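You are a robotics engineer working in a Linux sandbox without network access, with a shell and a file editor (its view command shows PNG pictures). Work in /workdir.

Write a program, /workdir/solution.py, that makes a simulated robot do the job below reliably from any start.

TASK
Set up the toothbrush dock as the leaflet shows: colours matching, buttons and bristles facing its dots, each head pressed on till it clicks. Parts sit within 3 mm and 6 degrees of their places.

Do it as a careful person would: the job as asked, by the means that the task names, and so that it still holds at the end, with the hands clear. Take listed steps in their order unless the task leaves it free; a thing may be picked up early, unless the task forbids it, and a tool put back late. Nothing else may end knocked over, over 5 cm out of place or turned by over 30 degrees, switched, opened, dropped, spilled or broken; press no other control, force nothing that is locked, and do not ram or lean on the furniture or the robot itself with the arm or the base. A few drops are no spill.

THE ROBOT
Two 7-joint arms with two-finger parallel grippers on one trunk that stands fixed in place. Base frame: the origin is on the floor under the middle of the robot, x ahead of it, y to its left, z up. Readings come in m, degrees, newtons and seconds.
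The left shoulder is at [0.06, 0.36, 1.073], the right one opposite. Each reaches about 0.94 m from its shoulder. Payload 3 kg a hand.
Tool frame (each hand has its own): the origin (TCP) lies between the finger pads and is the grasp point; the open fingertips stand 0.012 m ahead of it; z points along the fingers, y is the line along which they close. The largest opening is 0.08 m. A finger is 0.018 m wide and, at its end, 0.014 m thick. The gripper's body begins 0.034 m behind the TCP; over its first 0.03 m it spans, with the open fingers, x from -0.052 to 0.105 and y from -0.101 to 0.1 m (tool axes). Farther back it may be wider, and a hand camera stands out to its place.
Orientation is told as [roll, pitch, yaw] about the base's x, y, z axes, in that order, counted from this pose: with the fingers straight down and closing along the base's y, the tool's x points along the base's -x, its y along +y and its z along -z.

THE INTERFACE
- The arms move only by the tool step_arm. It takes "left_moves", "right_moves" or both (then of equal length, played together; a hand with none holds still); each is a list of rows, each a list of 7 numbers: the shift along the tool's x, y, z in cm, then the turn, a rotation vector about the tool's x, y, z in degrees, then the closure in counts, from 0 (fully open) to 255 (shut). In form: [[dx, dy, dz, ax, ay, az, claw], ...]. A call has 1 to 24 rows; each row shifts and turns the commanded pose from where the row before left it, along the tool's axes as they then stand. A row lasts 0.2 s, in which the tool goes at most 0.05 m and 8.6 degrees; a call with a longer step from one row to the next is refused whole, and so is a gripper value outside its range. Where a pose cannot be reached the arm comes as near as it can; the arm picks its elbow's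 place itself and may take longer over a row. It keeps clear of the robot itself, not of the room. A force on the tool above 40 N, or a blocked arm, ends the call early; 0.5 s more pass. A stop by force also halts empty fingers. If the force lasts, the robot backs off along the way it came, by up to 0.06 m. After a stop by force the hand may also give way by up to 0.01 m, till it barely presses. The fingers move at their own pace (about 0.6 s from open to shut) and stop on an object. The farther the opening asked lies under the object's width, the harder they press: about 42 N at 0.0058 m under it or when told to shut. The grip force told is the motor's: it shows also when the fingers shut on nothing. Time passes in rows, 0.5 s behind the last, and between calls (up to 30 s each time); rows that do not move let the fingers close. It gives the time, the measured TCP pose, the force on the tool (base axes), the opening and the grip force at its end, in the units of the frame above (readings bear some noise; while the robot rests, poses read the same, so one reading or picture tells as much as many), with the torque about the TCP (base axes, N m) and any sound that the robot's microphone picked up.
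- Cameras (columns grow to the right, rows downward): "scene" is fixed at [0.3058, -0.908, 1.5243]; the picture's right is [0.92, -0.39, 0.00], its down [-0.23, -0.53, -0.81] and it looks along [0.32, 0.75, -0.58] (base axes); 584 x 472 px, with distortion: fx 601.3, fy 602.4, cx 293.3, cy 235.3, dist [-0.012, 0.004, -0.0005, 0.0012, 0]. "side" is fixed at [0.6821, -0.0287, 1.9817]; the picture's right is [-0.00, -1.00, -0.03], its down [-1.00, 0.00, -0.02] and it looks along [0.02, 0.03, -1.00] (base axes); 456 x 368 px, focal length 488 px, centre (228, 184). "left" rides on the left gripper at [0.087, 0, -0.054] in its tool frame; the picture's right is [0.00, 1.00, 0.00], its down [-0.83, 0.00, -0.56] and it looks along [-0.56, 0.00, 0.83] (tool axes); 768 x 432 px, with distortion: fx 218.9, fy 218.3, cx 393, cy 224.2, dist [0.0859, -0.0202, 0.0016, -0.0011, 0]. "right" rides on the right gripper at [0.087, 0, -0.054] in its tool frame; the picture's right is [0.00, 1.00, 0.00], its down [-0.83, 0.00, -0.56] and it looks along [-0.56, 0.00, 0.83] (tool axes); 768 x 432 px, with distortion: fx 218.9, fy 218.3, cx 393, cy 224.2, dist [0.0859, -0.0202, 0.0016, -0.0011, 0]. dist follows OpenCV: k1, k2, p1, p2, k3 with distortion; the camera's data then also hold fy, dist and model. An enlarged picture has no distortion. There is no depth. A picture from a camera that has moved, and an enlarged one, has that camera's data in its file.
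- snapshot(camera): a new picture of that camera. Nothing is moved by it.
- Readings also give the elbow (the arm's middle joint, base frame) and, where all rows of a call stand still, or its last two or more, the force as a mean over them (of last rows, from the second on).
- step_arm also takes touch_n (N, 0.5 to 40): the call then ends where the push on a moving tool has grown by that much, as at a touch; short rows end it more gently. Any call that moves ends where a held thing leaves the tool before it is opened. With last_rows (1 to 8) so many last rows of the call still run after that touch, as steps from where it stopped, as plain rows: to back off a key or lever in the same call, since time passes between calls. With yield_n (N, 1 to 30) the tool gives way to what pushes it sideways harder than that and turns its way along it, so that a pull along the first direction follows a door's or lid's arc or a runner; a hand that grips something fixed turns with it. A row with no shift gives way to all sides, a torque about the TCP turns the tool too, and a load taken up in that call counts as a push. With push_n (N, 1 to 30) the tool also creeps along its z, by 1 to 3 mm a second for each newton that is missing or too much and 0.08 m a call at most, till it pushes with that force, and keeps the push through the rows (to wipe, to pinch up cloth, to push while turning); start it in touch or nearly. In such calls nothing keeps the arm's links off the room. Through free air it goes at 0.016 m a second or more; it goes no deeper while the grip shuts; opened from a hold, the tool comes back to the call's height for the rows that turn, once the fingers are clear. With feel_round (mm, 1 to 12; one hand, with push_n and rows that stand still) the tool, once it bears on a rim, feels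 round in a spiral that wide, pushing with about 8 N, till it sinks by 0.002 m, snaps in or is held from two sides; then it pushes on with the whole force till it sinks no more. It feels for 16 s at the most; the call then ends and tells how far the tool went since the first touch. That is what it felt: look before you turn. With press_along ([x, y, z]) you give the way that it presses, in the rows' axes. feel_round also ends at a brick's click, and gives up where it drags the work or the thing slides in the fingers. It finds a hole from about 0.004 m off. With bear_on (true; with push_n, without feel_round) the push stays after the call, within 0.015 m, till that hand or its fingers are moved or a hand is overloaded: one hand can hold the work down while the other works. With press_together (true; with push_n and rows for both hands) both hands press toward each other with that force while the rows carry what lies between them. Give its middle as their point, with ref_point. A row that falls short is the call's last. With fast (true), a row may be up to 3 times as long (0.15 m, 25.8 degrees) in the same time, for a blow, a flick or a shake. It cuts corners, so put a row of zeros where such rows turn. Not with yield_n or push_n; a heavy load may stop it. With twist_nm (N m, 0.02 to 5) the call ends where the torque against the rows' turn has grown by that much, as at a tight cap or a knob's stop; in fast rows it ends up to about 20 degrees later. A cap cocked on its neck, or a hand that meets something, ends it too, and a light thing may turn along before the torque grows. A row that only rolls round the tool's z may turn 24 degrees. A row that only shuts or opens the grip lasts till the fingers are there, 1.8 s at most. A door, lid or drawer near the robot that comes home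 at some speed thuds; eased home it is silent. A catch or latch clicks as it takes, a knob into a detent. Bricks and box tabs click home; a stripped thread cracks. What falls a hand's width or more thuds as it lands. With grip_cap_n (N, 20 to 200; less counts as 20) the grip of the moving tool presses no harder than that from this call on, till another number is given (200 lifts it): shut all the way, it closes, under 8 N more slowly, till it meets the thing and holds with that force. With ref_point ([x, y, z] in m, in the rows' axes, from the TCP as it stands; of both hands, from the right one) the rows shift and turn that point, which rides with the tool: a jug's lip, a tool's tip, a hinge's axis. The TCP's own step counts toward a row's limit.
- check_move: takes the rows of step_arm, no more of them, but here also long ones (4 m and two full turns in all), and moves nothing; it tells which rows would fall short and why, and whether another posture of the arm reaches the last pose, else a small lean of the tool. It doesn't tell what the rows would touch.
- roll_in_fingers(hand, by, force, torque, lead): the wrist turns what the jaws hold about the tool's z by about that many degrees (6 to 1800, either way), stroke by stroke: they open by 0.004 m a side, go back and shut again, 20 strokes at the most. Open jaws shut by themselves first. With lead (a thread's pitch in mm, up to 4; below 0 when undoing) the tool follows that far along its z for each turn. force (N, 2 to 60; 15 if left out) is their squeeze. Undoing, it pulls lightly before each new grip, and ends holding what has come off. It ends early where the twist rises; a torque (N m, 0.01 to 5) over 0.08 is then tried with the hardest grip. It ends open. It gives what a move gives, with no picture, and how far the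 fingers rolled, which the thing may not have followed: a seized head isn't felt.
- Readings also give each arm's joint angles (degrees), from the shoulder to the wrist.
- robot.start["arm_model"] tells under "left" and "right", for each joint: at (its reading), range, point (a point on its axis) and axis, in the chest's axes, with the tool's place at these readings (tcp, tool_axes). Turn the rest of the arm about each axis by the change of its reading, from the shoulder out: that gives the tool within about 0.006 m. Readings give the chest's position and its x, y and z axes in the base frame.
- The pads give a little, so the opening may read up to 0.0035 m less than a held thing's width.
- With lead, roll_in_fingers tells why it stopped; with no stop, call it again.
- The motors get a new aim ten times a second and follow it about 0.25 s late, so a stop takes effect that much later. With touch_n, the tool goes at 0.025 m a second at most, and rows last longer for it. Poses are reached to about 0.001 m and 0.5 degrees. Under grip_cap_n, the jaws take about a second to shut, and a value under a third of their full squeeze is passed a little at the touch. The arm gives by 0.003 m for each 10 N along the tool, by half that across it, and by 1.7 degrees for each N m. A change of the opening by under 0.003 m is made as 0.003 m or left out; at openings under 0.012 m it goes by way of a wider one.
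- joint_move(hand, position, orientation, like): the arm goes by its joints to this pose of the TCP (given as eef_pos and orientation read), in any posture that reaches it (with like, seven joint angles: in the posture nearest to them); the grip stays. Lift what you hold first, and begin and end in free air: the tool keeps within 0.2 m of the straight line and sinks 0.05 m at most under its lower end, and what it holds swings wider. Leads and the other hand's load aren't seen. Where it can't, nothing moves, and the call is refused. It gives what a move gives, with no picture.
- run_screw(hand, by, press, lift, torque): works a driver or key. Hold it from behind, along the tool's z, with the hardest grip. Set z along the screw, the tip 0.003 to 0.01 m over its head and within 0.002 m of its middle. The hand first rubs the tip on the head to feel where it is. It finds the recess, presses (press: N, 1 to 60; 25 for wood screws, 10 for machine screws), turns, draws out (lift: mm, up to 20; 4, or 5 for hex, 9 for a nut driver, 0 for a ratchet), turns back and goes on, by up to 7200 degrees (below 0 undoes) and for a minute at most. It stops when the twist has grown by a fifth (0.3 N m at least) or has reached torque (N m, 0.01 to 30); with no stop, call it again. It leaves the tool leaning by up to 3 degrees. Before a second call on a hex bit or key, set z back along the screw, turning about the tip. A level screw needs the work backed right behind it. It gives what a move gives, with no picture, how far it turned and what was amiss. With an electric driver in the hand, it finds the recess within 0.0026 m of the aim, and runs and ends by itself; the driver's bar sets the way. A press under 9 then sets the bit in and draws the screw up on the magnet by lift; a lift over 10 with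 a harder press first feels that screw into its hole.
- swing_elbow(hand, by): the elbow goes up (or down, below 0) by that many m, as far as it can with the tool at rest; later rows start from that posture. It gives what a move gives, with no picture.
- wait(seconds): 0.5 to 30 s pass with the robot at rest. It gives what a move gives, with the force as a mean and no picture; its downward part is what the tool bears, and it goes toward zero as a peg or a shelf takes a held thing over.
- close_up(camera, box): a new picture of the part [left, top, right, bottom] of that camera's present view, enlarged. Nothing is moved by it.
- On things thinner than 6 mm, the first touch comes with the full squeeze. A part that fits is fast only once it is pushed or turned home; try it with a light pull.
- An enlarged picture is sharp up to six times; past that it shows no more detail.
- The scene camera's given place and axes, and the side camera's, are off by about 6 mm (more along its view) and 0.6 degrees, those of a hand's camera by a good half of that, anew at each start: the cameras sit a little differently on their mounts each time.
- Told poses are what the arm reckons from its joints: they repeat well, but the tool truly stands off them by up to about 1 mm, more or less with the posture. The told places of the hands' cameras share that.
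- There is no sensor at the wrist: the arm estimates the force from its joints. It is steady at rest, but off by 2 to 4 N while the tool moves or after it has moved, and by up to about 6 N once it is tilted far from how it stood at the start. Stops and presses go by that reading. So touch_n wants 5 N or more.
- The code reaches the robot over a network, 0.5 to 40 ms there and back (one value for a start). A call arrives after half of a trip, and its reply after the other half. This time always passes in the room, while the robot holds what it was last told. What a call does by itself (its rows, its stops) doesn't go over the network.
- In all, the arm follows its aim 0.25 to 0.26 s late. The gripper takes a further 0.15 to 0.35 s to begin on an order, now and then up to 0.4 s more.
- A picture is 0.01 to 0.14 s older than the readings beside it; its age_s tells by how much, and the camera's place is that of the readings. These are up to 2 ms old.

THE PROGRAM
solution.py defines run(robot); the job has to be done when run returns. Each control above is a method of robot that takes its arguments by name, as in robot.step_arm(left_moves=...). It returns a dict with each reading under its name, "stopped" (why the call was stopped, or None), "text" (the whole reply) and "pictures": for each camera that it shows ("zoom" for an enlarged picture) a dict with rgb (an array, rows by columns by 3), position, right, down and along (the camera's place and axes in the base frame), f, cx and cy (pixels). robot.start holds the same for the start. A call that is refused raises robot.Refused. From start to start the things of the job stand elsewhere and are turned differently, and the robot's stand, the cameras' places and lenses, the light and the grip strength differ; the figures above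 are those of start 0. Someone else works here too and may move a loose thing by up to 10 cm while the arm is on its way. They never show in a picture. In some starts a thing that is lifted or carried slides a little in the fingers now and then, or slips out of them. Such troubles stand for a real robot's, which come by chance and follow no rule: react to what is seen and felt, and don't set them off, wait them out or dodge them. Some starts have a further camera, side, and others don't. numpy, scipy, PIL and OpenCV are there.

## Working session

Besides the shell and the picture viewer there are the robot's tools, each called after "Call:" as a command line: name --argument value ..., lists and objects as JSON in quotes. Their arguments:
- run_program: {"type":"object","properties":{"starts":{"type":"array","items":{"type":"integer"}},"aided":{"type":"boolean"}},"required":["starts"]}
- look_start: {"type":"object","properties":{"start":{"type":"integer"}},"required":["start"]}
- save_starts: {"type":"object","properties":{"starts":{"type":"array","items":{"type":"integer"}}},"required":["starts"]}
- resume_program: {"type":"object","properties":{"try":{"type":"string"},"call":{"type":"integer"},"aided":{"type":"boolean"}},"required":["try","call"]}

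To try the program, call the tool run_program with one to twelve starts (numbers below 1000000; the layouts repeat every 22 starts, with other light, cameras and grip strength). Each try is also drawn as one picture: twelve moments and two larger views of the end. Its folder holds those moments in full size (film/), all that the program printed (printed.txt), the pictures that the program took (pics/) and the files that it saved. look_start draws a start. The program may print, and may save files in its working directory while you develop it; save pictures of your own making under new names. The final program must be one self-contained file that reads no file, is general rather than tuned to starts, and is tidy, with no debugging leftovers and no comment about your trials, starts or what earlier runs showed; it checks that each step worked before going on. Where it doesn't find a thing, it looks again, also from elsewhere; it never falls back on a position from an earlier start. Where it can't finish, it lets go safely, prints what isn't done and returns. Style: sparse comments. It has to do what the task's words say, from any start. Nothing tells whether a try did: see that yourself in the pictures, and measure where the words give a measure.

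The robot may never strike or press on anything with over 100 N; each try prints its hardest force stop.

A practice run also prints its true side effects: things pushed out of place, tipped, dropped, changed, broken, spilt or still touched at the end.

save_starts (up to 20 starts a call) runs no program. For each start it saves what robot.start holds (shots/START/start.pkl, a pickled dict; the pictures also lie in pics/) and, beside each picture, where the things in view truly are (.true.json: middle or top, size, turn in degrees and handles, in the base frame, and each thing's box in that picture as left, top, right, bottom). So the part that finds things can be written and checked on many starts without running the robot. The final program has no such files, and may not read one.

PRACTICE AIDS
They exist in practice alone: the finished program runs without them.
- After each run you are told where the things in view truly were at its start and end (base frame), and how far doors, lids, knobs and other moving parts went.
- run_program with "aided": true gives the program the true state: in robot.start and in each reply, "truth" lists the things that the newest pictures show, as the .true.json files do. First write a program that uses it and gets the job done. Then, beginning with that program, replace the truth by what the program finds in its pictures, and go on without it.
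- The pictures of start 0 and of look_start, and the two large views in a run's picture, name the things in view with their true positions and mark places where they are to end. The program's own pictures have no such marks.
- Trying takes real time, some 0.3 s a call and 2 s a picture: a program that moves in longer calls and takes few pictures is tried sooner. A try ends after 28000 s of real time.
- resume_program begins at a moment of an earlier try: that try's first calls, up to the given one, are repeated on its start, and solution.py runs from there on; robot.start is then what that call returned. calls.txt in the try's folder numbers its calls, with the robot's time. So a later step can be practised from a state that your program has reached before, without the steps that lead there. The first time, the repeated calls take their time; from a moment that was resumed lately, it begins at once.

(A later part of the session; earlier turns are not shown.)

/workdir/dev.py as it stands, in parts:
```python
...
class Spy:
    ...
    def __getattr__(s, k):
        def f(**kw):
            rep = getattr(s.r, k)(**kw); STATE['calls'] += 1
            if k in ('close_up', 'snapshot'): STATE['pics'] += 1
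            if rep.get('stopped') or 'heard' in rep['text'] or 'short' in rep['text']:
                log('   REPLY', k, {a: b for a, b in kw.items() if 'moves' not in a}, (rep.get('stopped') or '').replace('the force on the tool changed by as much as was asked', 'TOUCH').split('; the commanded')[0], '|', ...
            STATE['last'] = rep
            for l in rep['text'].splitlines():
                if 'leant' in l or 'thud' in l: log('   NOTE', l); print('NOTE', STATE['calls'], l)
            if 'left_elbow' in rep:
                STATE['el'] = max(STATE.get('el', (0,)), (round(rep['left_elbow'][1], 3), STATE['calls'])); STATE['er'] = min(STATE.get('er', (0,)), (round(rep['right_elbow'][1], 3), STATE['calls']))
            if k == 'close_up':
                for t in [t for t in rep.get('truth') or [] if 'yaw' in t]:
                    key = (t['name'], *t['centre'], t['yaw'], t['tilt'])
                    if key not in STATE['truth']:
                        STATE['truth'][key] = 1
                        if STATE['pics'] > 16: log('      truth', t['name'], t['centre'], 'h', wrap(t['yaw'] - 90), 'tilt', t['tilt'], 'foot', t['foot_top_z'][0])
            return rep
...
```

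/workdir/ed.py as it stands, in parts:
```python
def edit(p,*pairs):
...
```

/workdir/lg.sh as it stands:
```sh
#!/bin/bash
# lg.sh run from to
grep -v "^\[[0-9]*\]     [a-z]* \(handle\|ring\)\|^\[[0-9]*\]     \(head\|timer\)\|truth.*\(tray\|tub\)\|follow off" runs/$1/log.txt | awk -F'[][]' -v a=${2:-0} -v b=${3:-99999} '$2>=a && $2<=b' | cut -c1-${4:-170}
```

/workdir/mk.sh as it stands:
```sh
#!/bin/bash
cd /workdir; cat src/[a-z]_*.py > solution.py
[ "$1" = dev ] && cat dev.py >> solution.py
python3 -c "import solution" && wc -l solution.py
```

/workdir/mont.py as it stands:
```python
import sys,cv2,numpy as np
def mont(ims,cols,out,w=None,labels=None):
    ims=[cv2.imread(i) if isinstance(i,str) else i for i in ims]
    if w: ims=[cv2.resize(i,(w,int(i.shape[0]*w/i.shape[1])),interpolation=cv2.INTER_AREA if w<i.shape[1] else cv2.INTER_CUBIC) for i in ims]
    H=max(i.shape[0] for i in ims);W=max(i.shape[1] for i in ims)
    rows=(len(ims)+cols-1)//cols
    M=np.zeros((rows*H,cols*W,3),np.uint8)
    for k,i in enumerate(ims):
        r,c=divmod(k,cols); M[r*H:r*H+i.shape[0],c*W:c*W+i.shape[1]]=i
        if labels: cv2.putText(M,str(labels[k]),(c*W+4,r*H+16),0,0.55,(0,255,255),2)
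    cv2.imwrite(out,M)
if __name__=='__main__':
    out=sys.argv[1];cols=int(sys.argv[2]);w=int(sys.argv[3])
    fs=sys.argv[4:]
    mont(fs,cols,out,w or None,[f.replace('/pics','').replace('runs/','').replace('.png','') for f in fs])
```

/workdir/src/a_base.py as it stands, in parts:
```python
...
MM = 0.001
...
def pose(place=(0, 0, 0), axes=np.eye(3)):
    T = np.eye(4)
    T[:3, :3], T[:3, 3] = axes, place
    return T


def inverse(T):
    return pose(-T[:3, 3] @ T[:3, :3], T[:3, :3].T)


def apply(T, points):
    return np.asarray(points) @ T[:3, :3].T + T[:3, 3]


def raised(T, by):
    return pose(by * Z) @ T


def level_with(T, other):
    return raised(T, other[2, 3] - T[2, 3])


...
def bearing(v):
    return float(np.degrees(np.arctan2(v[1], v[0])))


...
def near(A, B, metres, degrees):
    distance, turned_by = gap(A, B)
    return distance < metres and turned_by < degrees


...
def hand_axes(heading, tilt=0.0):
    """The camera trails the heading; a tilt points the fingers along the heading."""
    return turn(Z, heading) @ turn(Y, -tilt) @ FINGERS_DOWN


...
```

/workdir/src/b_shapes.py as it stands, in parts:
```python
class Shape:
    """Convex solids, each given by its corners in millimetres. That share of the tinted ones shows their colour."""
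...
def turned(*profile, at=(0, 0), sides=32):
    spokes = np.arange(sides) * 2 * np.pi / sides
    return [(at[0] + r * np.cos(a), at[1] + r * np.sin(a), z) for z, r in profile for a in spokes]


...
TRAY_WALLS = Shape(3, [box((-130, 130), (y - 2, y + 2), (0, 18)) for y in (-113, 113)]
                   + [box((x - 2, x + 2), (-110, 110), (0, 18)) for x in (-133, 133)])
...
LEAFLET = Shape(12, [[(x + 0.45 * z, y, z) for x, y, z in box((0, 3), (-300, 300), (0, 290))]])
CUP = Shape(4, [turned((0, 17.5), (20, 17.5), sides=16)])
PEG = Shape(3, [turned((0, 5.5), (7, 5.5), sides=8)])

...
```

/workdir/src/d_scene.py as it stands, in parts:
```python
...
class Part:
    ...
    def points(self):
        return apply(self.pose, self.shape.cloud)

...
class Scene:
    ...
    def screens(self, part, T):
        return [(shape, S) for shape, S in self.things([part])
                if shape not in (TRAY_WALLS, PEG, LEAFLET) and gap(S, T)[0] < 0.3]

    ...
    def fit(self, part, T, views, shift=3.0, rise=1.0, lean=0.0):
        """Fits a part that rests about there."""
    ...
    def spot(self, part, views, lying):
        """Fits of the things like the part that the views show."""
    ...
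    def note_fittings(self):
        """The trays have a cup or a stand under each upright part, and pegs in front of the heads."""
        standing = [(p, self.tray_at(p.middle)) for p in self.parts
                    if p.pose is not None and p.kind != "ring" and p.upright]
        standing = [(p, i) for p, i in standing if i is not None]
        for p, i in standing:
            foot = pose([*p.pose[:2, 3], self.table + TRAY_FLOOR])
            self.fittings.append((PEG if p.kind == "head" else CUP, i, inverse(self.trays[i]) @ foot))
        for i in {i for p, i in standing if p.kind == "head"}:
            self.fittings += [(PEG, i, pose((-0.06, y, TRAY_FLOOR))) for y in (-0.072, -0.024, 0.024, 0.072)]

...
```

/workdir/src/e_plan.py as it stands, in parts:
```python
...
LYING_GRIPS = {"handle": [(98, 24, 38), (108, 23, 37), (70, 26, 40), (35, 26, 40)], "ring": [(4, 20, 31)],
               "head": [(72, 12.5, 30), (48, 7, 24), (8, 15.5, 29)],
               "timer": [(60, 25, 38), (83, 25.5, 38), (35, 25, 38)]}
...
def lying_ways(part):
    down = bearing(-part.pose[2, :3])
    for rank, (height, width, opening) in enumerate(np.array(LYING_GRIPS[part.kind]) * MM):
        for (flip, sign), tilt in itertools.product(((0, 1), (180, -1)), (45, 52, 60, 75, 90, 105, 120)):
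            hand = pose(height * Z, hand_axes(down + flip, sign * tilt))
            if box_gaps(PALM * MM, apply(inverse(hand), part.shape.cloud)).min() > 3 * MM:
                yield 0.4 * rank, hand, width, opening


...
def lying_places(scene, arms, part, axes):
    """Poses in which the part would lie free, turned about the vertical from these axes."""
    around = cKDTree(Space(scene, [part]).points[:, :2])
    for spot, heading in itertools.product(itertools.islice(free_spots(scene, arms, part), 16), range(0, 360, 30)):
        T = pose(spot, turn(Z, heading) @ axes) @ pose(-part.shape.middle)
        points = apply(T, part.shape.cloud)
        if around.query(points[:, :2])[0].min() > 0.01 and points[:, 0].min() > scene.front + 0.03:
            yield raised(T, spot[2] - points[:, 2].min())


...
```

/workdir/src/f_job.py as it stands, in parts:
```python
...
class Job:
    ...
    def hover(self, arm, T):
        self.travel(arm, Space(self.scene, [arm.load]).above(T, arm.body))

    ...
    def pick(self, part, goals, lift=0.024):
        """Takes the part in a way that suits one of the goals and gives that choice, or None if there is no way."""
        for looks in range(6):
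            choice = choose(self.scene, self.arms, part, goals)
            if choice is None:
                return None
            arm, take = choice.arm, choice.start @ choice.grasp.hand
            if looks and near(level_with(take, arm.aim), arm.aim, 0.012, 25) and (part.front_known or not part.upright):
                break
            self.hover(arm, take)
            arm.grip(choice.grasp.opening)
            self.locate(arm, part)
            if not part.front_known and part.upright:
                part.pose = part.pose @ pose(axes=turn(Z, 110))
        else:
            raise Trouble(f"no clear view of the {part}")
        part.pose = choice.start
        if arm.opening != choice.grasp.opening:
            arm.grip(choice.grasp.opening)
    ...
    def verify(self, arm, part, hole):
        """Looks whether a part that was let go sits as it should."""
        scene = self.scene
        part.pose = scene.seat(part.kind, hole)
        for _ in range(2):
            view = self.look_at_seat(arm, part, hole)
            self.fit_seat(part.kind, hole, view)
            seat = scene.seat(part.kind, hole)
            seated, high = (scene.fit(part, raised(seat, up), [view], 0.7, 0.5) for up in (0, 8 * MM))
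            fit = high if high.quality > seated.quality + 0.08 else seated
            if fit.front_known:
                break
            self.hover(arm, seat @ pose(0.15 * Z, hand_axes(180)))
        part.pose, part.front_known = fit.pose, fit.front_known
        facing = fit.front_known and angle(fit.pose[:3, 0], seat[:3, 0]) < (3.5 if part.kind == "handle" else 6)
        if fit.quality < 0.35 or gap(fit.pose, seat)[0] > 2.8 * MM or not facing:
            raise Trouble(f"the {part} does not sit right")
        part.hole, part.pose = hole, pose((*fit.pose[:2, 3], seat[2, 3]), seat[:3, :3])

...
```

Call:
run_program --starts '[94,31,34,26,27,37]' --aided true

```text
start 94: the program ran to its end; ended at 1121 s after 633 calls; force stops 0; side effects: none; picture: runs/026_start94/film.png
truly, at the start (base frame, m): toothbrush dock middle [0.737, 0.02, 0.755], turned -33.0 degrees; blue toothbrush handle middle [0.752, 0.377, 0.82], turned -79.0 degrees; blue marker ring middle [0.628, -0.323, 0.75], turned -13.0 degrees; pink toothbrush handle middle [0.643, 0.291, 0.82], turned -144.0 degrees; pink marker ring middle [0.653, -0.425, 0.744], turned -148.0 degrees; green toothbrush handle middle [0.726, 0.27, 0.82], turned -94.0 degrees; green marker ring middle [0.655, -0.218, 0.75], turned -90.0 degrees; orange toothbrush handle middle [0.669, 0.397, 0.82], turned -54.0 degrees; orange marker ring middle [0.692, -0.332, 0.75], turned -117.0 degrees; sand timer middle [0.821, 0.304, 0.791], turned -104.0 degrees; brush head middle [0.773, -0.218, 0.792], turned -110.0 degrees; brush head middle [0.773, -0.267, 0.792], turned -75.0 degrees; brush head middle [0.773, -0.315, 0.792], turned -55.0 degrees; brush head middle [0.773, -0.362,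 0.792], turned -100.0 degrees; brush head tray middle [0.715, -0.29, 0.753], turned -90.0 degrees
truly, at the end (base frame, m): toothbrush dock middle [0.65, 0.03, 0.755], turned 90.0 degrees; blue toothbrush handle middle [0.644, -0.065, 0.822], turned 91.0 degrees; blue marker ring middle [0.644, -0.065, 0.87], turned 47.0 degrees; pink toothbrush handle middle [0.643, -0.017, 0.822], turned 89.0 degrees; pink marker ring middle [0.643, -0.018, 0.87], turned -108.0 degrees; green toothbrush handle middle [0.644, 0.031, 0.822], turned 87.0 degrees; green marker ring middle [0.645, 0.031, 0.87], turned -41.0 degrees; orange toothbrush handle middle [0.644, 0.079, 0.822], turned 90.0 degrees; orange marker ring middle [0.645, 0.078, 0.87], turned -87.0 degrees; sand timer middle [0.644, 0.127, 0.793], turned -134.0 degrees; brush head middle [0.646, 0.079, 0.918], turned 91.0 degrees; brush head middle [0.646, 0.031, 0.918], turned 90.0 degrees; brush head middle [0.645, -0.017, 0.918], turned 91.0 degrees; brush head middle [0.645, -0.065, 0.917], turned 91.0 degrees; brush head tray middle [0.717, -0.289, 0.753], turned -90.0 degrees; handle tray middle [0.739, 0.324, 0.753], turned -104.0 degrees
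Trouble: no clear view of the orange handle.
laid head [ 0.715 -0.284  0.754]
Trouble: the timer was not gripped.
The dock is set up.
calls 633 pics 117 real 1173 cpu 141 elbows (0.478, 177) (-0.43, 528)

start 31: the program ran to its end; ended at 1484 s after 732 calls; force stops 0; side effects: none; picture: runs/026_start31/film.png
truly, at the start (base frame, m): toothbrush dock middle [0.733, -0.098, 0.755], turned 12.0 degrees; blue toothbrush handle middle [0.75, 0.214, 0.82], turned -86.0 degrees; blue marker ring middle [0.616, -0.464, 0.75], turned 120.0 degrees; pink toothbrush handle middle [0.631, 0.142, 0.82], turned -151.0 degrees; pink marker ring middle [0.678, -0.475, 0.75], turned -47.0 degrees; green toothbrush handle middle [0.71, 0.111, 0.82], turned -101.0 degrees; green marker ring middle [0.601, -0.308, 0.75], turned -90.0 degrees; orange toothbrush handle middle [0.67, 0.245, 0.82], turned -61.0 degrees; orange marker ring middle [0.642, -0.386, 0.75], turned -43.0 degrees; sand timer middle [0.809, 0.132, 0.791], turned -111.0 degrees; brush head middle [0.72, -0.308, 0.792], turned -110.0 degrees; brush head middle [0.719, -0.357, 0.792], turned -75.0 degrees; brush head middle [0.719, -0.406, 0.792], turned -55.0 degrees; brush head middle [0.719, -0.453, 0.792], turned -100.0 degrees; brush head tray middle [0.661, -0.381, 0.753], turned -90.0 degrees; handle tray middle [0.73, 0.163, 0.753], turned -111.0 degrees
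truly, at the end (base frame, m): toothbrush dock middle [0.611, -0.091, 0.755], turned 90.0 degrees; blue toothbrush handle middle [0.604, -0.188, 0.822], turned 90.0 degrees; blue marker ring middle [0.605, -0.188, 0.87], turned 140.0 degrees; pink toothbrush handle middle [0.605, -0.14, 0.822], turned 89.0 degrees; pink marker ring middle [0.605, -0.139, 0.87], turned -18.0 degrees; green toothbrush handle middle [0.605, -0.091, 0.822], turned 90.0 degrees; green marker ring middle [0.606, -0.091, 0.87], turned -68.0 degrees; orange toothbrush handle middle [0.605, -0.044, 0.822], turned 90.0 degrees; orange marker ring middle [0.605, -0.044, 0.87], turned -1.0 degrees; sand timer middle [0.809, 0.132, 0.791], turned -111.0 degrees; brush head middle [0.607, -0.044, 0.917], turned 90.0 degrees; brush head middle [0.607, -0.091, 0.917], turned 90.0 degrees; brush head middle [0.607, -0.14, 0.918], turned 89.0 degrees; brush head middle [0.669, -0.441, 0.753], turned 161.0 degrees; brush head tray middle [0.663, -0.381, 0.753], turned -90.0 degrees
laid orange handle [0.565 0.241 0.754]
laid head [ 0.669 -0.441  0.755]
Trouble: the head was not gripped.
Trouble: the head was not gripped.
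Trouble: the head was not gripped.
Trouble: the head was not gripped.
Trouble: the head was not gripped.
Trouble: the head was not gripped.
Trouble: the head was not gripped.
Stopped: giving up.
Not done: head at hole 1, timer at hole 5.
calls 732 pics 137 real 1645 cpu 436 elbows (0.459, 47) (-0.445, 285)

start 34: the program ran to its end; ended at 1235 s after 703 calls; force stops 0; side effects: none; picture: runs/026_start34/film.png
truly, at the start (base frame, m): toothbrush dock middle [0.742, 0.008, 0.755], turned -115.0 degrees; blue toothbrush handle middle [0.752, 0.395, 0.82], turned -60.0 degrees; blue marker ring middle [0.706, -0.286, 0.75], turned -169.0 degrees; pink toothbrush handle middle [0.677, 0.278, 0.82], turned -125.0 degrees; pink marker ring middle [0.766, -0.32, 0.75], turned 84.0 degrees; green toothbrush handle middle [0.761, 0.285, 0.82], turned -75.0 degrees; green marker ring middle [0.702, -0.221, 0.75], turned -89.0 degrees; orange toothbrush handle middle [0.667, 0.388, 0.82], turned -35.0 degrees; orange marker ring middle [0.652, -0.354, 0.75], turned 66.0 degrees; sand timer middle [0.842, 0.347, 0.791], turned -85.0 degrees; brush head middle [0.82, -0.218, 0.792], turned -109.0 degrees; brush head middle [0.821, -0.267, 0.792], turned -74.0 degrees; brush head middle [0.822, -0.316, 0.792], turned -54.0 degrees; brush head middle [0.823, -0.362, 0.792], turned -99.0 degrees; brush head tray middle [0.763, -0.292, 0.753], turned -89.0 degrees; clothes airer middle [0.55, 1.0, 0.649], turned -90.0 degrees
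truly, at the end (base frame, m): toothbrush dock middle [0.678, 0.02, 0.755], turned 90.0 degrees; blue toothbrush handle middle [0.672, -0.075, 0.822], turned 90.0 degrees; blue marker ring middle [0.672, -0.075, 0.87], turned -149.0 degrees; pink toothbrush handle middle [0.672, -0.028, 0.822], turned 89.0 degrees; pink marker ring middle [0.672, -0.028, 0.87], turned 44.0 degrees; green toothbrush handle middle [0.672, 0.021, 0.822], turned 88.0 degrees; green marker ring middle [0.672, 0.021, 0.87], turned -37.0 degrees; orange toothbrush handle middle [0.673, 0.068, 0.822], turned 90.0 degrees; orange marker ring middle [0.672, 0.068, 0.87], turned 109.0 degrees; sand timer middle [0.673, 0.116, 0.793], turned -106.0 degrees; brush head middle [0.674, 0.068, 0.917], turned 90.0 degrees; brush head middle [0.674, 0.021, 0.917], turned 90.0 degrees; brush head middle [0.673, -0.028, 0.917], turned 90.0 degrees; brush head middle [0.674, -0.076, 0.917], turned 90.0 degrees
laid orange handle [0.715 0.324 0.761]
laid head [ 0.762 -0.243  0.754]
laid timer [0.712 0.337 0.76 ]
The dock is set up.
calls 703 pics 120 real 1294 cpu 133 elbows (0.455, 684) (-0.469, 537)

start 26: the program ran to its end; ended at 1178 s after 663 calls; force stops 0; side effects: none; picture: runs/026_start26/film.png
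truly, at the start (base frame, m): toothbrush dock middle [0.734, -0.036, 0.755], turned -111.0 degrees; blue toothbrush handle middle [0.752, 0.31, 0.82], turned -55.0 degrees; blue marker ring middle [0.749, -0.423, 0.75], turned -143.0 degrees; pink toothbrush handle middle [0.689, 0.187, 0.82], turned -120.0 degrees; pink marker ring middle [0.655, -0.393, 0.75], turned -106.0 degrees; green toothbrush handle middle [0.772, 0.202, 0.82], turned -70.0 degrees; green marker ring middle [0.686, -0.272, 0.75], turned -88.0 degrees; orange toothbrush handle middle [0.669, 0.295, 0.82], turned -30.0 degrees; orange marker ring middle [0.729, -0.329, 0.75], turned -84.0 degrees; sand timer middle [0.846, 0.272, 0.791], turned -80.0 degrees; brush head middle [0.804, -0.267, 0.792], turned -108.0 degrees; brush head middle [0.806, -0.316, 0.792], turned -73.0 degrees; brush head middle [0.808, -0.364, 0.792], turned -53.0 degrees; brush head middle [0.81, -0.411, 0.792], turned -98.0 degrees; brush head tray middle [0.749, -0.342, 0.753], turned -88.0 degrees; handle tray middle [0.762, 0.256, 0.753], turned -80.0 degrees
truly, at the end (base frame, m): toothbrush dock middle [0.66, -0.029, 0.755], turned 90.0 degrees; blue toothbrush handle middle [0.653, -0.126, 0.822], turned 90.0 degrees; blue marker ring middle [0.653, -0.126, 0.87], turned -69.0 degrees; pink toothbrush handle middle [0.653, -0.077, 0.822], turned 90.0 degrees; pink marker ring middle [0.654, -0.077, 0.87], turned -76.0 degrees; green toothbrush handle middle [0.654, -0.028, 0.822], turned 89.0 degrees; green marker ring middle [0.653, -0.028, 0.87], turned -66.0 degrees; orange toothbrush handle middle [0.654, 0.019, 0.822], turned 90.0 degrees; orange marker ring middle [0.654, 0.018, 0.87], turned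 -20.0 degrees; sand timer middle [0.654, 0.067, 0.793], turned -139.0 degrees; brush head middle [0.656, 0.019, 0.917], turned 90.0 degrees; brush head middle [0.656, -0.028, 0.918], turned 90.0 degrees; brush head middle [0.655, -0.077, 0.918], turned 90.0 degrees; brush head middle [0.655, -0.126, 0.917], turned 90.0 degrees; brush head tray middle [0.748, -0.342, 0.753], turned -88.0 degrees
Trouble: the left hand does not get there.
Trouble: the orange ring is not where it was.
laid head [ 0.764 -0.343  0.755]
laid timer [0.703 0.414 0.751]
The dock is set up.
calls 663 pics 119 real 1213 cpu 143 elbows (0.456, 199) (-0.442, 488)

start 27: the program ran to its end; ended at 1219 s after 692 calls; force stops 0; side effects: none; picture: runs/026_start27/film.png
truly, at the start (base frame, m): toothbrush dock middle [0.782, 0.06, 0.755], turned -162.0 degrees; blue toothbrush handle middle [0.773, 0.385, 0.82], turned -71.0 degrees; blue marker ring middle [0.649, -0.315, 0.75], turned 9.0 degrees; pink toothbrush handle middle [0.677, 0.284, 0.82], turned -136.0 degrees; pink marker ring middle [0.64, -0.253, 0.75], turned -168.0 degrees; green toothbrush handle middle [0.762, 0.276, 0.82], turned -86.0 degrees; green marker ring middle [0.671, -0.165, 0.75], turned -90.0 degrees; orange toothbrush handle middle [0.688, 0.394, 0.82], turned -46.0 degrees; orange marker ring middle [0.739, -0.274, 0.75], turned 27.0 degrees; sand timer middle [0.852, 0.322, 0.791], turned -96.0 degrees; brush head middle [0.79, -0.164, 0.792], turned -110.0 degrees; brush head middle [0.79, -0.214, 0.792], turned -75.0 degrees; brush head middle [0.79, -0.262, 0.792], turned -55.0 degrees; brush head middle [0.789, -0.309, 0.792], turned -100.0 degrees; handle tray middle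 [0.767, 0.33, 0.753], turned -96.0 degrees
truly, at the end (base frame, m): toothbrush dock middle [0.67, 0.04, 0.755], turned 90.0 degrees; blue toothbrush handle middle [0.664, -0.056, 0.822], turned 90.0 degrees; blue marker ring middle [0.664, -0.056, 0.87], turned 29.0 degrees; pink toothbrush handle middle [0.664, -0.008, 0.822], turned 89.0 degrees; pink marker ring middle [0.664, -0.009, 0.87], turned -135.0 degrees; green toothbrush handle middle [0.665, 0.041, 0.822], turned 89.0 degrees; green marker ring middle [0.664, 0.041, 0.87], turned -74.0 degrees; orange toothbrush handle middle [0.665, 0.088, 0.822], turned 90.0 degrees; orange marker ring middle [0.665, 0.088, 0.87], turned 65.0 degrees; sand timer middle [0.664, 0.137, 0.793], turned -157.0 degrees; brush head middle [0.666, 0.088, 0.917], turned 90.0 degrees; brush head middle [0.666, 0.041, 0.917], turned 90.0 degrees; brush head middle [0.666, -0.008, 0.917], turned 90.0 degrees; brush head middle [0.666, -0.056, 0.917], turned 90.0 degrees
laid orange handle [0.759 0.513 0.753]
laid head [ 0.731 -0.247  0.754]
laid timer [0.713 0.508 0.753]
Trouble: the timer slipped out.
The dock is set up.
calls 692 pics 123 real 1265 cpu 131 elbows (0.483, 630) (-0.431, 484)

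start 37: the program ran to its end; ended at 1209 s after 705 calls; force stops 0; side effects: none; picture: runs/026_start37/film.png
truly, at the start (base frame, m): toothbrush dock middle [0.749, 0.029, 0.755], turned 138.0 degrees; blue toothbrush handle middle [0.758, 0.36, 0.82], turned -60.0 degrees; blue marker ring middle [0.743, -0.419, 0.744], turned -135.0 degrees; pink toothbrush handle middle [0.683, 0.243, 0.82], turned -125.0 degrees; pink marker ring middle [0.663, -0.434, 0.744], turned -80.0 degrees; green toothbrush handle middle [0.768, 0.25, 0.82], turned -75.0 degrees; green marker ring middle [0.705, -0.218, 0.75], turned -90.0 degrees; orange toothbrush handle middle [0.673, 0.352, 0.82], turned -35.0 degrees; orange marker ring middle [0.645, -0.331, 0.75], turned 107.0 degrees; sand timer middle [0.847, 0.312, 0.791], turned -85.0 degrees; brush head middle [0.823, -0.218, 0.792], turned -110.0 degrees; brush head middle [0.823, -0.267, 0.792], turned -75.0 degrees; brush head middle [0.823, -0.315, 0.792], turned -55.0 degrees; brush head middle [0.823, -0.362, 0.792], turned -100.0 degrees; handle tray middle [0.763, 0.305, 0.753], turned -85.0 degrees; brush head tray middle [0.765, -0.29, 0.753], turned -90.0 degrees
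truly, at the end (base frame, m): toothbrush dock middle [0.67, 0.01, 0.755], turned 90.0 degrees; blue toothbrush handle middle [0.665, -0.086, 0.822], turned 90.0 degrees; blue marker ring middle [0.664, -0.086, 0.87], turned -105.0 degrees; pink toothbrush handle middle [0.665, -0.038, 0.822], turned 90.0 degrees; pink marker ring middle [0.664, -0.038, 0.87], turned -39.0 degrees; green toothbrush handle middle [0.664, 0.01, 0.822], turned 89.0 degrees; green marker ring middle [0.664, 0.011, 0.87], turned -49.0 degrees; orange toothbrush handle middle [0.663, 0.059, 0.822], turned 89.0 degrees; orange marker ring middle [0.663, 0.059, 0.87], turned 141.0 degrees; sand timer middle [0.664, 0.107, 0.793], turned -105.0 degrees; brush head middle [0.665, 0.059, 0.917], turned 91.0 degrees; brush head middle [0.666, 0.01, 0.918], turned 91.0 degrees; brush head middle [0.666, -0.038, 0.917], turned 91.0 degrees; brush head middle [0.667, -0.086, 0.918], turned 92.0 degrees
laid orange handle [0.719 0.294 0.758]
laid head [ 0.753 -0.326  0.754]
laid timer [0.754 0.489 0.753]
Trouble: the timer does not sit right.
The dock is set up.
calls 705 pics 124 real 1212 cpu 133 elbows (0.445, 192) (-0.492, 451)
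```

```bash
cd /workdir && ./lg.sh 026_start31 25 52 170; grep -n "TROUBLE\|STAGED" runs/026_start31/log.txt | head -5; ./lg.sh 026_start31 510 600 170 | grep -v "choose.* None\|\['head'\]\|elbow" | head -60
```

```text
[27]   elbow right [-3.7, 26.1, 27.6] -> [9.8, 24.0, 12.5] [0.2561, -0.308, 1.3289] [ 0.   0.7 -0.4] 0.1
[31] calib right 0.7401 1.00/0.00 1.00/0.00 0.85/0.00 0.97/0.00 1.00/0.00 1.00/0.00 0.86/0.00 0.98/0.00
[33]   elbow right [21.1, -30.2, -21.7] -> [8.4, -28.6, -10.2] [-0.0168, -0.3859, 1.3889] [0. 0. 0.] 0.0
[41]   elbow left [17.0, 41.2, 23.7] -> [26.1, 39.3, 11.2] [0.2892, 0.2301, 1.266] [ 0.  -0.3  0.2] 0.0
[45] calib left 0.7404 1.00/0.00 0.98/0.00 0.95/0.00 1.00/0.00 1.00/0.00 0.97/0.00 0.96/0.00 1.00/0.00
[45] SURVEY table 0.7402 front 0.516 dock [731.7, -92.3, 770.2] h-78.4 t0.0 fixtures 2 [[0.28, 1.41, 0.67, 0.01, -0.28, 0.22], [1.46, -0.76, 4.67, -0.3, -0.23, 0.41]]
[45]   choose dock right cost 0.9 open 34 tilt 0 in-part 180 take h102 put h180  0.0s
[48]   elbow left [32.3, -33.5, -32.0] -> [3.8, -28.4, -6.3] [-0.0169, 0.3739, 1.39] [ 0.2 -0.8  0.1] 0.0
[51]   grip 34 -> 34.3
[52]   locate dock 0.68/0.00 [731.6, -92.9, 770.2] h-78.3 t0.0 moved [-0.1 -0.6 -0. ] 0.1 True
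[52]   choose dock right cost 0.2 open 34 tilt 0 in-part 180 take h102 put h180  0.0s
170:[199] STAGED orange handle [560.1, 314.4, 756.2] h0.1 t91.9 [0.565 0.241 0.754]
493:[509] TROUBLE the head cannot be made out in the fingers
502:[516] STAGED head [647.2, -477.9, 754.5] h-28.2 t89.6 [ 0.669 -0.441  0.755]
536:[547] TROUBLE the head was not gripped
566:[577] TROUBLE the head was not gripped
[511]    REPLY step_arm {'touch_n': 5} stopped in row 7 (right hand): TOUCH | 
[512]    REPLY step_arm {'touch_n': 5} stopped in row 2 (right hand): TOUCH | 
[512]   lower [ 0.6 -0.2  7.4] 0.6 F [ 0.1 -1.5 -2. ]
[513]   grip 27 -> 27.1
[516]       truth brush head [0.669, -0.441, 0.753] h 71.0 tilt 91 foot 0.743
[516]   locate head 0.89/0.83 0.86/1.00 [647.2, -477.9, 754.5] h-28.2 t89.6 moved [-1.   0.4  0.3] 9.1 True
[516] STAGED head [647.2, -477.9, 754.5] h-28.2 t89.6 [ 0.669 -0.441  0.755]
[522]   grip 80 -> 79.9
[531]   grip 80 -> 79.7
[537] SURVEY table 0.7402 front 0.516 dock [605.1, -91.5, 770.2] h-0.3 t0.0 fixtures 2 [[0.28, 1.41, 0.67, 0.01, -0.28, 0.22], [1.46, -0.76, 4.67, -0.3, -0.23, 0.41]]
[537] INSTALL head 0 clock None
[537]   choose head right cost 2.8 open 30 tilt 52 in-part 86 take h61 put h66  0.3s
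[542]   grip 30 -> 29.5
[543]   locate head 0.84/0.84 0.84/1.00 [647.0, -478.0, 754.4] h-28.3 t90.0 moved [-0.9 -0.1 -0.9] 6.9 True
[543]   choose head right cost 1.3 open 30 tilt 45 in-part 80 take h62 put h60  0.3s
[545]   lower [-0.   0.2  0.3] 0.2 F [ 1.7 -0.9 -0.5]
[546]    REPLY step_arm {'touch_n': 7} stopped in row 3 (right hand): TOUCH | 
[547]    REPLY step_arm {'touch_n': 7} stopped in row 2 (right hand): TOUCH | 
[547]   lower [ 0.2 -0.1  7.1] 0.1 F [-1.2 -0.6  0.8]
[547] TROUBLE the head was not gripped
[560]   grip 80 -> 79.9
[567] SURVEY table 0.7402 front 0.516 dock [605.1, -91.4, 770.2] h-0.3 t0.0 fixtures 2 [[0.28, 1.41, 0.67, 0.01, -0.28, 0.22], [1.46, -0.76, 4.67, -0.3, -0.23, 0.41]]
[567] INSTALL head 0 clock None
[567]   choose head right cost 5.8 open 30 tilt 52 in-part 84 take h61 put h64  0.4s
[572]   grip 30 -> 30.7
[573]   locate head 0.83/0.84 0.96/1.00 [647.0, -477.9, 754.7] h-28.4 t90.2 moved [-1.2 -0.1 -0.4] 3.5 True
[573]   choose head right cost 4.4 open 30 tilt 45 in-part 81 take h62 put h61  0.6s
[575]   lower [-0.9 -0.4 -0.1] 0.2 F [-0.8  1.1 -0.4]
[576]    REPLY step_arm {'touch_n': 7} stopped in row 3 (right hand): TOUCH | 
[577]    REPLY step_arm {'touch_n': 7} stopped in row 2 (right hand): TOUCH | 
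[577]   lower [-0.6 -1.5  6.2] 0.3 F [ 0.5 -1.2  1.2]
[577] TROUBLE the head was not gripped
[590]   grip 80 -> 79.9
[596] SURVEY table 0.7402 front 0.516 dock [605.1, -91.5, 770.2] h-0.3 t0.0 fixtures 2 [[0.28, 1.41, 0.67, 0.01, -0.28, 0.22], [1.46, -0.76, 4.67, -0.3, -0.23, 0.41]]
[596] INSTALL head 0 clock None
[596]   choose head right cost 8.8 open 30 tilt 52 in-part 85 take h61 put h65  0.4s
```

```bash
cd /workdir && for r in 94 26 37 27; do echo == $r; ./lg.sh 026_start$r 0 999 170 | grep -v "choose.* None\|\['.*'\]\|elbow" | grep -B9 "TROUBLE" | grep -v "cannot be made" ; done | cut -c1-170 | head -120
```

```text
== 94
[184]   choose orange handle left cost 5.7 open 32 tilt 90 in-part 140 take h-120 put h-29  0.2s
[186]   grip 32 -> 31.4
[187]   locate orange handle 0.96/0.97 0.83/0.00 [626.3, 512.5, 755.6] h-31.6 t91.1 moved [0.6 1.  0.7] 2.0 True
[187]   choose orange handle left cost 0.6 open 38 tilt 90 in-part 140 take h-120 put h10  0.1s
[189]   grip 38 -> 38.4
[190]   locate orange handle 0.86/0.97 0.74/0.00 [626.0, 511.5, 756.2] h-32.0 t91.5 moved [-0.3 -1.   0.6] 1.6 True
[190]   choose orange handle left cost 4.3 open 32 tilt 105 in-part 35 take h-120 put h9  0.2s
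[193]   grip 32 -> 31.4
[194]   locate orange handle 0.93/0.96 0.90/0.00 [626.1, 512.1, 755.2] h-31.8 t91.2 moved [ 0.1  0.6 -1. ] 1.0 True
[194] TROUBLE no clear view of the orange handle
--
[569]   VERIFY head 0.85/0.82 0.85/0.99 0.45/0.53 0.76/0.66 [-0.2 -0.1  0. ] yaw 0.0 tilt 0.0 0
[569]   choose timer left cost 7.6 open 38 tilt 60 in-part 80 take h-10 put h180  0.7s
[582]   grip 38 -> 38.2
[583]   locate timer 0.81/0.91 [820.0, 303.5, 746.3] h-180.0 t0.0 moved [-1.8 -0.1 -0.2] 0.0 True
[583]   choose timer left cost 7.2 open 38 tilt 60 in-part 80 take h-10 put h180  0.7s
[585]    REPLY step_arm {'touch_n': 7}  | left hand out of reach, approached as far as the arm can: row 2 (row 2: joint 6 at its end (1 is at the shoulder); short by 0.00
[585]   lower [ 0.5 -0.1 32.4] 0.5 F [-1.4  1.7 -0.9]
[586]    REPLY step_arm {'touch_n': 7}  | left hand out of reach, approached as far as the arm can: row 2 (row 2: joint 6 at its end (1 is at the shoulder); short by 0.00
[586]   lower [ 0.8 -0.2 39.2] 0.5 F [-1.2  2.2 -0.2]
[586] TROUBLE the timer was not gripped
== 26
[155]   grip 38 -> 38.1
[156]   locate orange handle 0.82/0.98 0.89/0.00 [654.5, 20.2, 748.6] h1.3 t0.1 moved [0.4 1.1 1. ] 1.2 True
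[156]   choose orange handle left cost 7.7 open 38 tilt 60 in-part -120 take h-119 put h150  0.6s
[158]   lower [ 0.1 -0.3 -0.9] 0.2 F [-1.2  1.5  0. ]
[159]   lower [ 0.5 -0.4  1.1] 0.5 F [-1.   0.8  0.1]
[160]   grip 0 -> 24.1
[164]    REPLY step_arm {}  | left hand out of reach, approached as far as the arm can: row 1 (row 1: the arm is stretched; short by 0.006 m and 2.0 degrees)
[165]    REPLY step_arm {}  | left hand out of reach, approached as far as the arm can: row 1 (row 1: the arm is stretched; short by 0.013 m and 4.0 degrees)
[166]    REPLY step_arm {}  | left hand out of reach, approached as far as the arm can: row 1 (row 1: the arm is stretched; short by 0.014 m and 5.0 degrees)
[166] TROUBLE the left hand does not get there
--
[225]   lower [ 0.1 -0.1  0.4] 0.6 F [ 0.4  0.6 -0.7]
[226]   grip 34 -> 34.3
[228]       truth orange toothbrush handle [0.654, 0.018, 0.822] h 0.0 tilt 0 foot 0.748
[228]   seat 0.90/0.00 moved [ 0.2  0.3 -0. ] foot off  
[228]   VERIFY orange handle 0.86/0.96 0.90/0.00 0.50/0.92 [-0.4 -0.6  0. ] yaw 0.0 tilt 0.0 3
[228] INSTALL ring 3 clock None
[228]   choose orange ring right cost 1.5 open 31 tilt 0 in-part 180 take h10 put h40  0.6s
[232]   grip 31 -> 31.1
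[233]       truth orange marker ring [0.642, -0.356, 0.75] h -173.0 tilt 0 foot 0.746
[233] TROUBLE the orange ring is not where it was
== 37
[653]   seat 0.98/0.00 moved [ 0.1  0.3 -0. ] foot off [ 1.2 -1.9 80.8] 3.3
[655]   lower [0.  0.2 0.3] 0.4 F [-1.  -1.8 -1.9]
[656]       truth sand timer [0.663, 0.107, 0.822] h 164.0 tilt 3 foot 0.776
[656]   in hand timer 0.77/1.00 0.78/1.00 w 25.1 change [0.  0.1 0. ] [-0.   0.1  0. ]
[656]   seat 0.85/0.00 moved [-0.7  0.5  0. ] foot off [ 0.8 -0.7 27.2] 0.1
[658]   lower [-0.  -0.1 -0.7] 0.1 F [-0.1 -1.1 -2.1]
[659]   grip 38 -> 38.1
[663]       truth sand timer [0.663, 0.106, 0.793] h 165.0 tilt 0 foot 0.748
[663]   seat 1.00/0.00 moved [ 0.7 -1.  -0. ] foot off  
[663] TROUBLE the timer does not sit right
== 27
[446]   locate head 0.85/0.94 0.91/1.00 [771.2, -334.0, 753.7] h-154.1 t88.8 moved [-0.6 -1.5 -0.5] 12.0 True
[446]   choose head right cost 0.6 open 30 tilt 90 in-part -7 take h116 put h168  0.1s
[450]   grip 30 -> 30.2
[451]   locate head 0.88/0.89 0.59/1.00 [771.6, -334.0, 754.3] h-153.6 t91.1 moved [ 0.4 -0.   0.6] 6.8 True
[451]   choose head right cost 0.9 open 30 tilt 90 in-part -10 take h116 put h168  0.1s
[453]   lower [-0.3 -0.3 -0.1] 0.3 F [-1.2 -0.4  0.6]
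[454]   lower [ 0.3 -0.2  0.2] 0.5 F [-3.  -0.8  1.2]
[455]   grip 0 -> 13.2
[459]       truth brush head [0.731, -0.247, 0.792] h 177.0 tilt 89 foot 0.783
--
[618] INSTALL timer 4 clock None
[618]   choose timer left cost 1.9 open 38 tilt 45 in-part 0 take h82 put h-110  0.7s
[627]   grip 38 -> 37.8
[628]   locate timer 0.77/0.97 [706.8, 463.2, 753.4] h-55.8 t90.1 moved [-0.9  0.9  2.1] 0.5 True
[628]   choose timer left cost 1.2 open 38 tilt 45 in-part 0 take h82 put h-110  0.5s
[630]   lower [0.  0.  0.3] 0.2 F [0.1 2.5 1.2]
[631]   lower [ 0.5 -0.5 -0.6] 0.5 F [-0.2  2.2  2.4]
[632]   grip 0 -> 24.6
[633]    REPLY step_arm {} stopped in row 5 (left hand): the held thing left the tool | 
[633] TROUBLE the timer slipped out
```

```bash
cd /workdir && ./lg.sh 026_start37 659 705 170 | grep -v "choose.* None\|\['.*'\]\|elbow"; ./lg.sh 026_start94 95 130 170 | grep -v "elbow" | grep -A16 "INSTALL handle 2"; python3 mont.py /tmp/m.png 2 768 runs/026_start31/v0543* runs/026_start31/v0509* runs/026_start37/v0663* runs/026_start27/v0451*
```

```text
[659]   grip 38 -> 38.1
[663]       truth sand timer [0.663, 0.106, 0.793] h 165.0 tilt 0 foot 0.748
[663]   seat 1.00/0.00 moved [ 0.7 -1.  -0. ] foot off  
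[663] TROUBLE the timer does not sit right
[663]   VERIFY timer 0.00/0.00 0.00/0.00 [ 0.  0. -0.] yaw 0.0 tilt 0.0 None
[665]   grip 80 -> 80.0
[683] SURVEY table 0.7403 front 0.564 dock [664.6, 10.4, 770.3] h0.0 t0.0 fixtures 2 [[5.3, -2.47, 4.28, -0.25, 0.13, -0.06], [1.51, -1.05, 3.66, -0.04, -0.06, -0.22]]
[683] INSTALL timer 4 clock None
[683]   choose timer left cost 2.0 open 38 tilt 15 in-part 180 take h-40 put h-40  2.4s
[686]   grip 38 -> 38.4
[687]   locate timer 0.88/1.00 [664.9, 106.2, 747.9] h0.2 t0.0 moved [ 0.5  0.2 -0.1] 0.0 True
[687]   choose timer left cost 1.8 open 38 tilt 15 in-part 180 take h-40 put h-40  1.8s
[690]   lower [ 0.5 -0.4  1.7] 0.3 F [ 0.6 -0.3  0.8]
[691]   lower [-0.1 -0.  -0.6] 0.2 F [-1.4 -0.6  0.2]
[692]   grip 0 -> 26.4
[695]       truth sand timer [0.665, 0.109, 0.961] h 165.0 tilt 0 foot 0.916
[695]   in hand timer 0.90/0.98 0.90/0.98 w 26.4 change [ 0.4 -0.1 -0.1] [ 0.1  0.4 -0. ]
[695]   seat 0.94/0.00 moved [ 0.2 -0.1  0. ] foot off [-1.000e-01  2.600e+00  1.679e+02] 0.9
[698]   lower [-1.2 -0.  -1. ] 0.3 F [-0.1 -0.3 -0.8]
[699]       truth sand timer [0.663, 0.106, 0.819] h 165.0 tilt 1 foot 0.774
[699]   in hand timer 0.94/0.96 0.95/0.96 w 26.4 change [-0.  0.  0.] [ 0.1 -0.  -0. ]
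[699]   seat 0.90/0.00 moved [-0.9  0.8  0. ] foot off [-0.1 -1.1 25.8] 0.3
[701]   lower [-0.3  0.2  0.5] 0.2 F [-0.7 -2.6  0.1]
[702]   grip 38 -> 38.4
[704]       truth sand timer [0.664, 0.107, 0.793] h 165.0 tilt 0 foot 0.748
[704]   seat 0.90/0.00 moved [ 0.8 -0.6  0. ] foot off  
[704]   VERIFY timer 0.87/1.00 0.76/0.77 [0.5 0.2 0. ] yaw 0.0 tilt 0.0 4
[104] INSTALL handle 2 clock None
[104]   choose green handle left cost 2.0 open 34 tilt 12 in-part 140 take h-44 put h140  0.3s
[106]   grip 34 -> 34.3
[107]   locate green handle 0.91/0.97 0.58/0.00 [725.8, 270.3, 746.4] h175.6 t0.2 moved [0.2 0.1 0.1] 0.1 True
[107]   choose green handle left cost 1.6 open 34 tilt 12 in-part 140 take h-44 put h140  0.2s
[109]   lower [-0.4  0.5  0.5] 0.1 F [0.9 0.  1. ]
[110]   lower [-0.2  0.2  0.5] 0.4 F [1.1 0.6 0.8]
[111]   grip 0 -> 22.3
[116]       truth green toothbrush handle [0.646, 0.033, 0.891] h 1.0 tilt 0 foot 0.817
[116]   in hand green handle 0.83/0.96 0.92/0.00 w 22.3 change [-1.2  0.6  1.5] [ 0.6  0.4 -2. ]
[116]   seat 1.00/0.00 moved [-0.  -0.5 -0. ] foot off [ 1.2  2.6 67.5] 0.5
[118]   lower [ 0.3 -0.2  0.4] 0.2 F [-0.2  2.  -1. ]
[119]       truth green toothbrush handle [0.646, 0.03, 0.851] h -2.0 tilt 0 foot 0.777
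[119]   in hand green handle 0.86/0.95 0.93/0.00 w 22.3 change [ 0.2  0.1 -0.2] [ 0.   0.  -0.6]
[119]   seat 0.97/0.00 moved [-0.2 -0.3  0. ] foot off [ 1.4  0.5 27.6] 0.3
[121]   lower [-0.8  0.8 -0.6] 0.2 F [-0.5 -0.1 -0.6]
[122]   grip 34 -> 34.2
```

View /tmp/m.png

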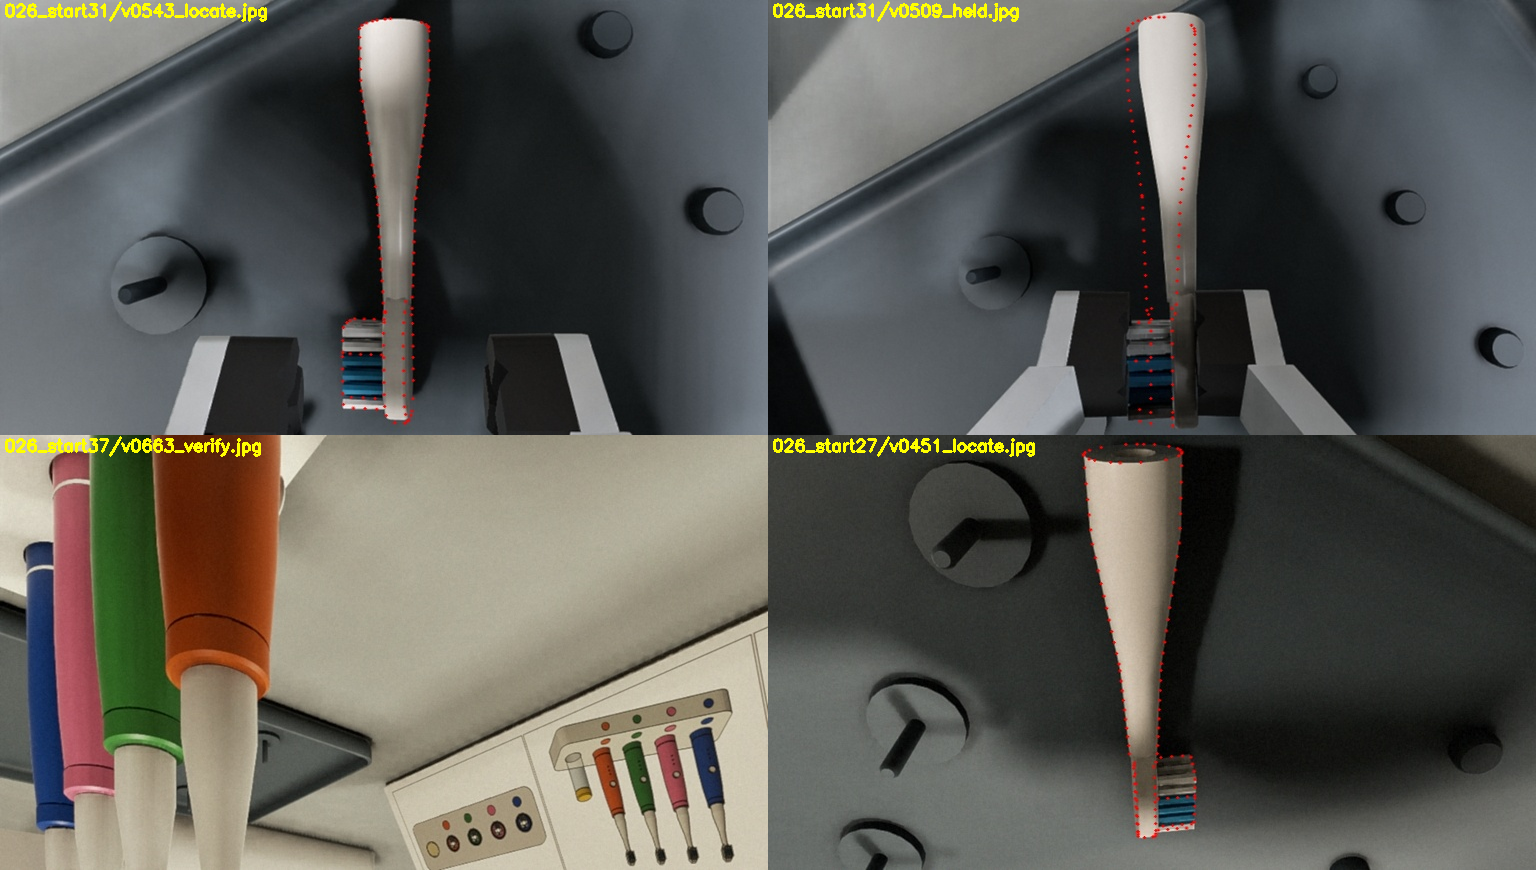

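```bash
cd /workdir && python3 - <<'E'
from ed import edit
edit('src/b_shapes.py',('''PEG = Shape(''','''STAND = Shape(3, [turned((0, 9), (3, 9), (20, 2), sides=8)])
PEG = Shape('''))
edit('src/d_scene.py',('(PEG if p.kind == "head" else CUP','(STAND if p.kind == "head" else CUP'),('(TRAY_WALLS, PEG, LEAFLET)','(TRAY_WALLS, STAND, PEG, LEAFLET)'))
edit('src/e_plan.py',('''    down = bearing(-part.pose[2, :3])
    for rank, (height, width, opening) in enumerate(np.array(LYING_GRIPS[part.kind]) * MM):
''','''    down, cloud = bearing(-part.pose[2, :3]), part.shape.cloud
    for rank, (height, width, opening) in enumerate(np.array(LYING_GRIPS[part.kind]) * MM):
        depths = cloud[np.abs(cloud[:, 2] - height) < 3 * MM, 0]
'''),('hand = pose(height * Z, hand_axes(down + flip, sign * tilt))','hand = pose(((depths.min() + depths.max()) / 2, 0, height), hand_axes(down + flip, sign * tilt))'),
('apply(inverse(hand), part.shape.cloud)).min() > 3','apply(inverse(hand), cloud)).min() > 3'),
('yield raised(T, spot[2] - points[:, 2].min())','yield raised(T, spot[2] + 1.5 * MM - points[:, 2].min())'))
edit('src/f_job.py',
('''            if looks and near(level_with(take, arm.aim), arm.aim, 0.012, 25) and (part.front_known or not part.upright):
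                break
            self.hover(arm, take)
''','''            known = looks and (part.front_known or not part.upright)
            if known and near(level_with(take, arm.aim), arm.aim, 0.012, 25):
                break
            self.hover(arm, take)
            if known and looks > 2:
                break
'''),
('''            if fit.front_known:
                break
''','''            if fit.front_known and fit.quality >= 0.35:
                break
'''))
edit('dev.py',("if 'left_elbow' in rep:","if 'left_elbow' in rep and rep['left_elbow'][0] > 0.12:"))
E
./mk.sh dev; sed -n '/def verify/,/def put_down/p' src/f_job.py; ls runs/026_start31/film | head -20
```

```text
1705 solution.py
    def verify(self, arm, part, hole):
        """Looks whether a part that was let go sits as it should."""
        scene = self.scene
        part.pose = scene.seat(part.kind, hole)
        for _ in range(2):
            view = self.look_at_seat(arm, part, hole)
            self.fit_seat(part.kind, hole, view)
            seat = scene.seat(part.kind, hole)
            seated, high = (scene.fit(part, raised(seat, up), [view], 0.7, 0.5) for up in (0, 8 * MM))
            fit = high if high.quality > seated.quality + 0.08 else seated
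            if fit.front_known and fit.quality >= 0.35:
                break
            self.hover(arm, seat @ pose(0.15 * Z, hand_axes(180)))
        part.pose, part.front_known = fit.pose, fit.front_known
        facing = fit.front_known and angle(fit.pose[:3, 0], seat[:3, 0]) < (3.5 if part.kind == "handle" else 6)
        if fit.quality < 0.35 or gap(fit.pose, seat)[0] > 2.8 * MM or not facing:
            raise Trouble(f"the {part} does not sit right")
        part.hole, part.pose = hole, pose((*fit.pose[:2, 3], seat[2, 3]), seat[:3, :3])

    def put_down(self, arm, goals):
00_0s.png
01_43s.png
02_88s.png
03_167s.png
04_239s.png
05_340s.png
06_420s.png
07_598s.png
08_822s.png
09_1048s.png
10_1297s.png
11_1484s.png
```

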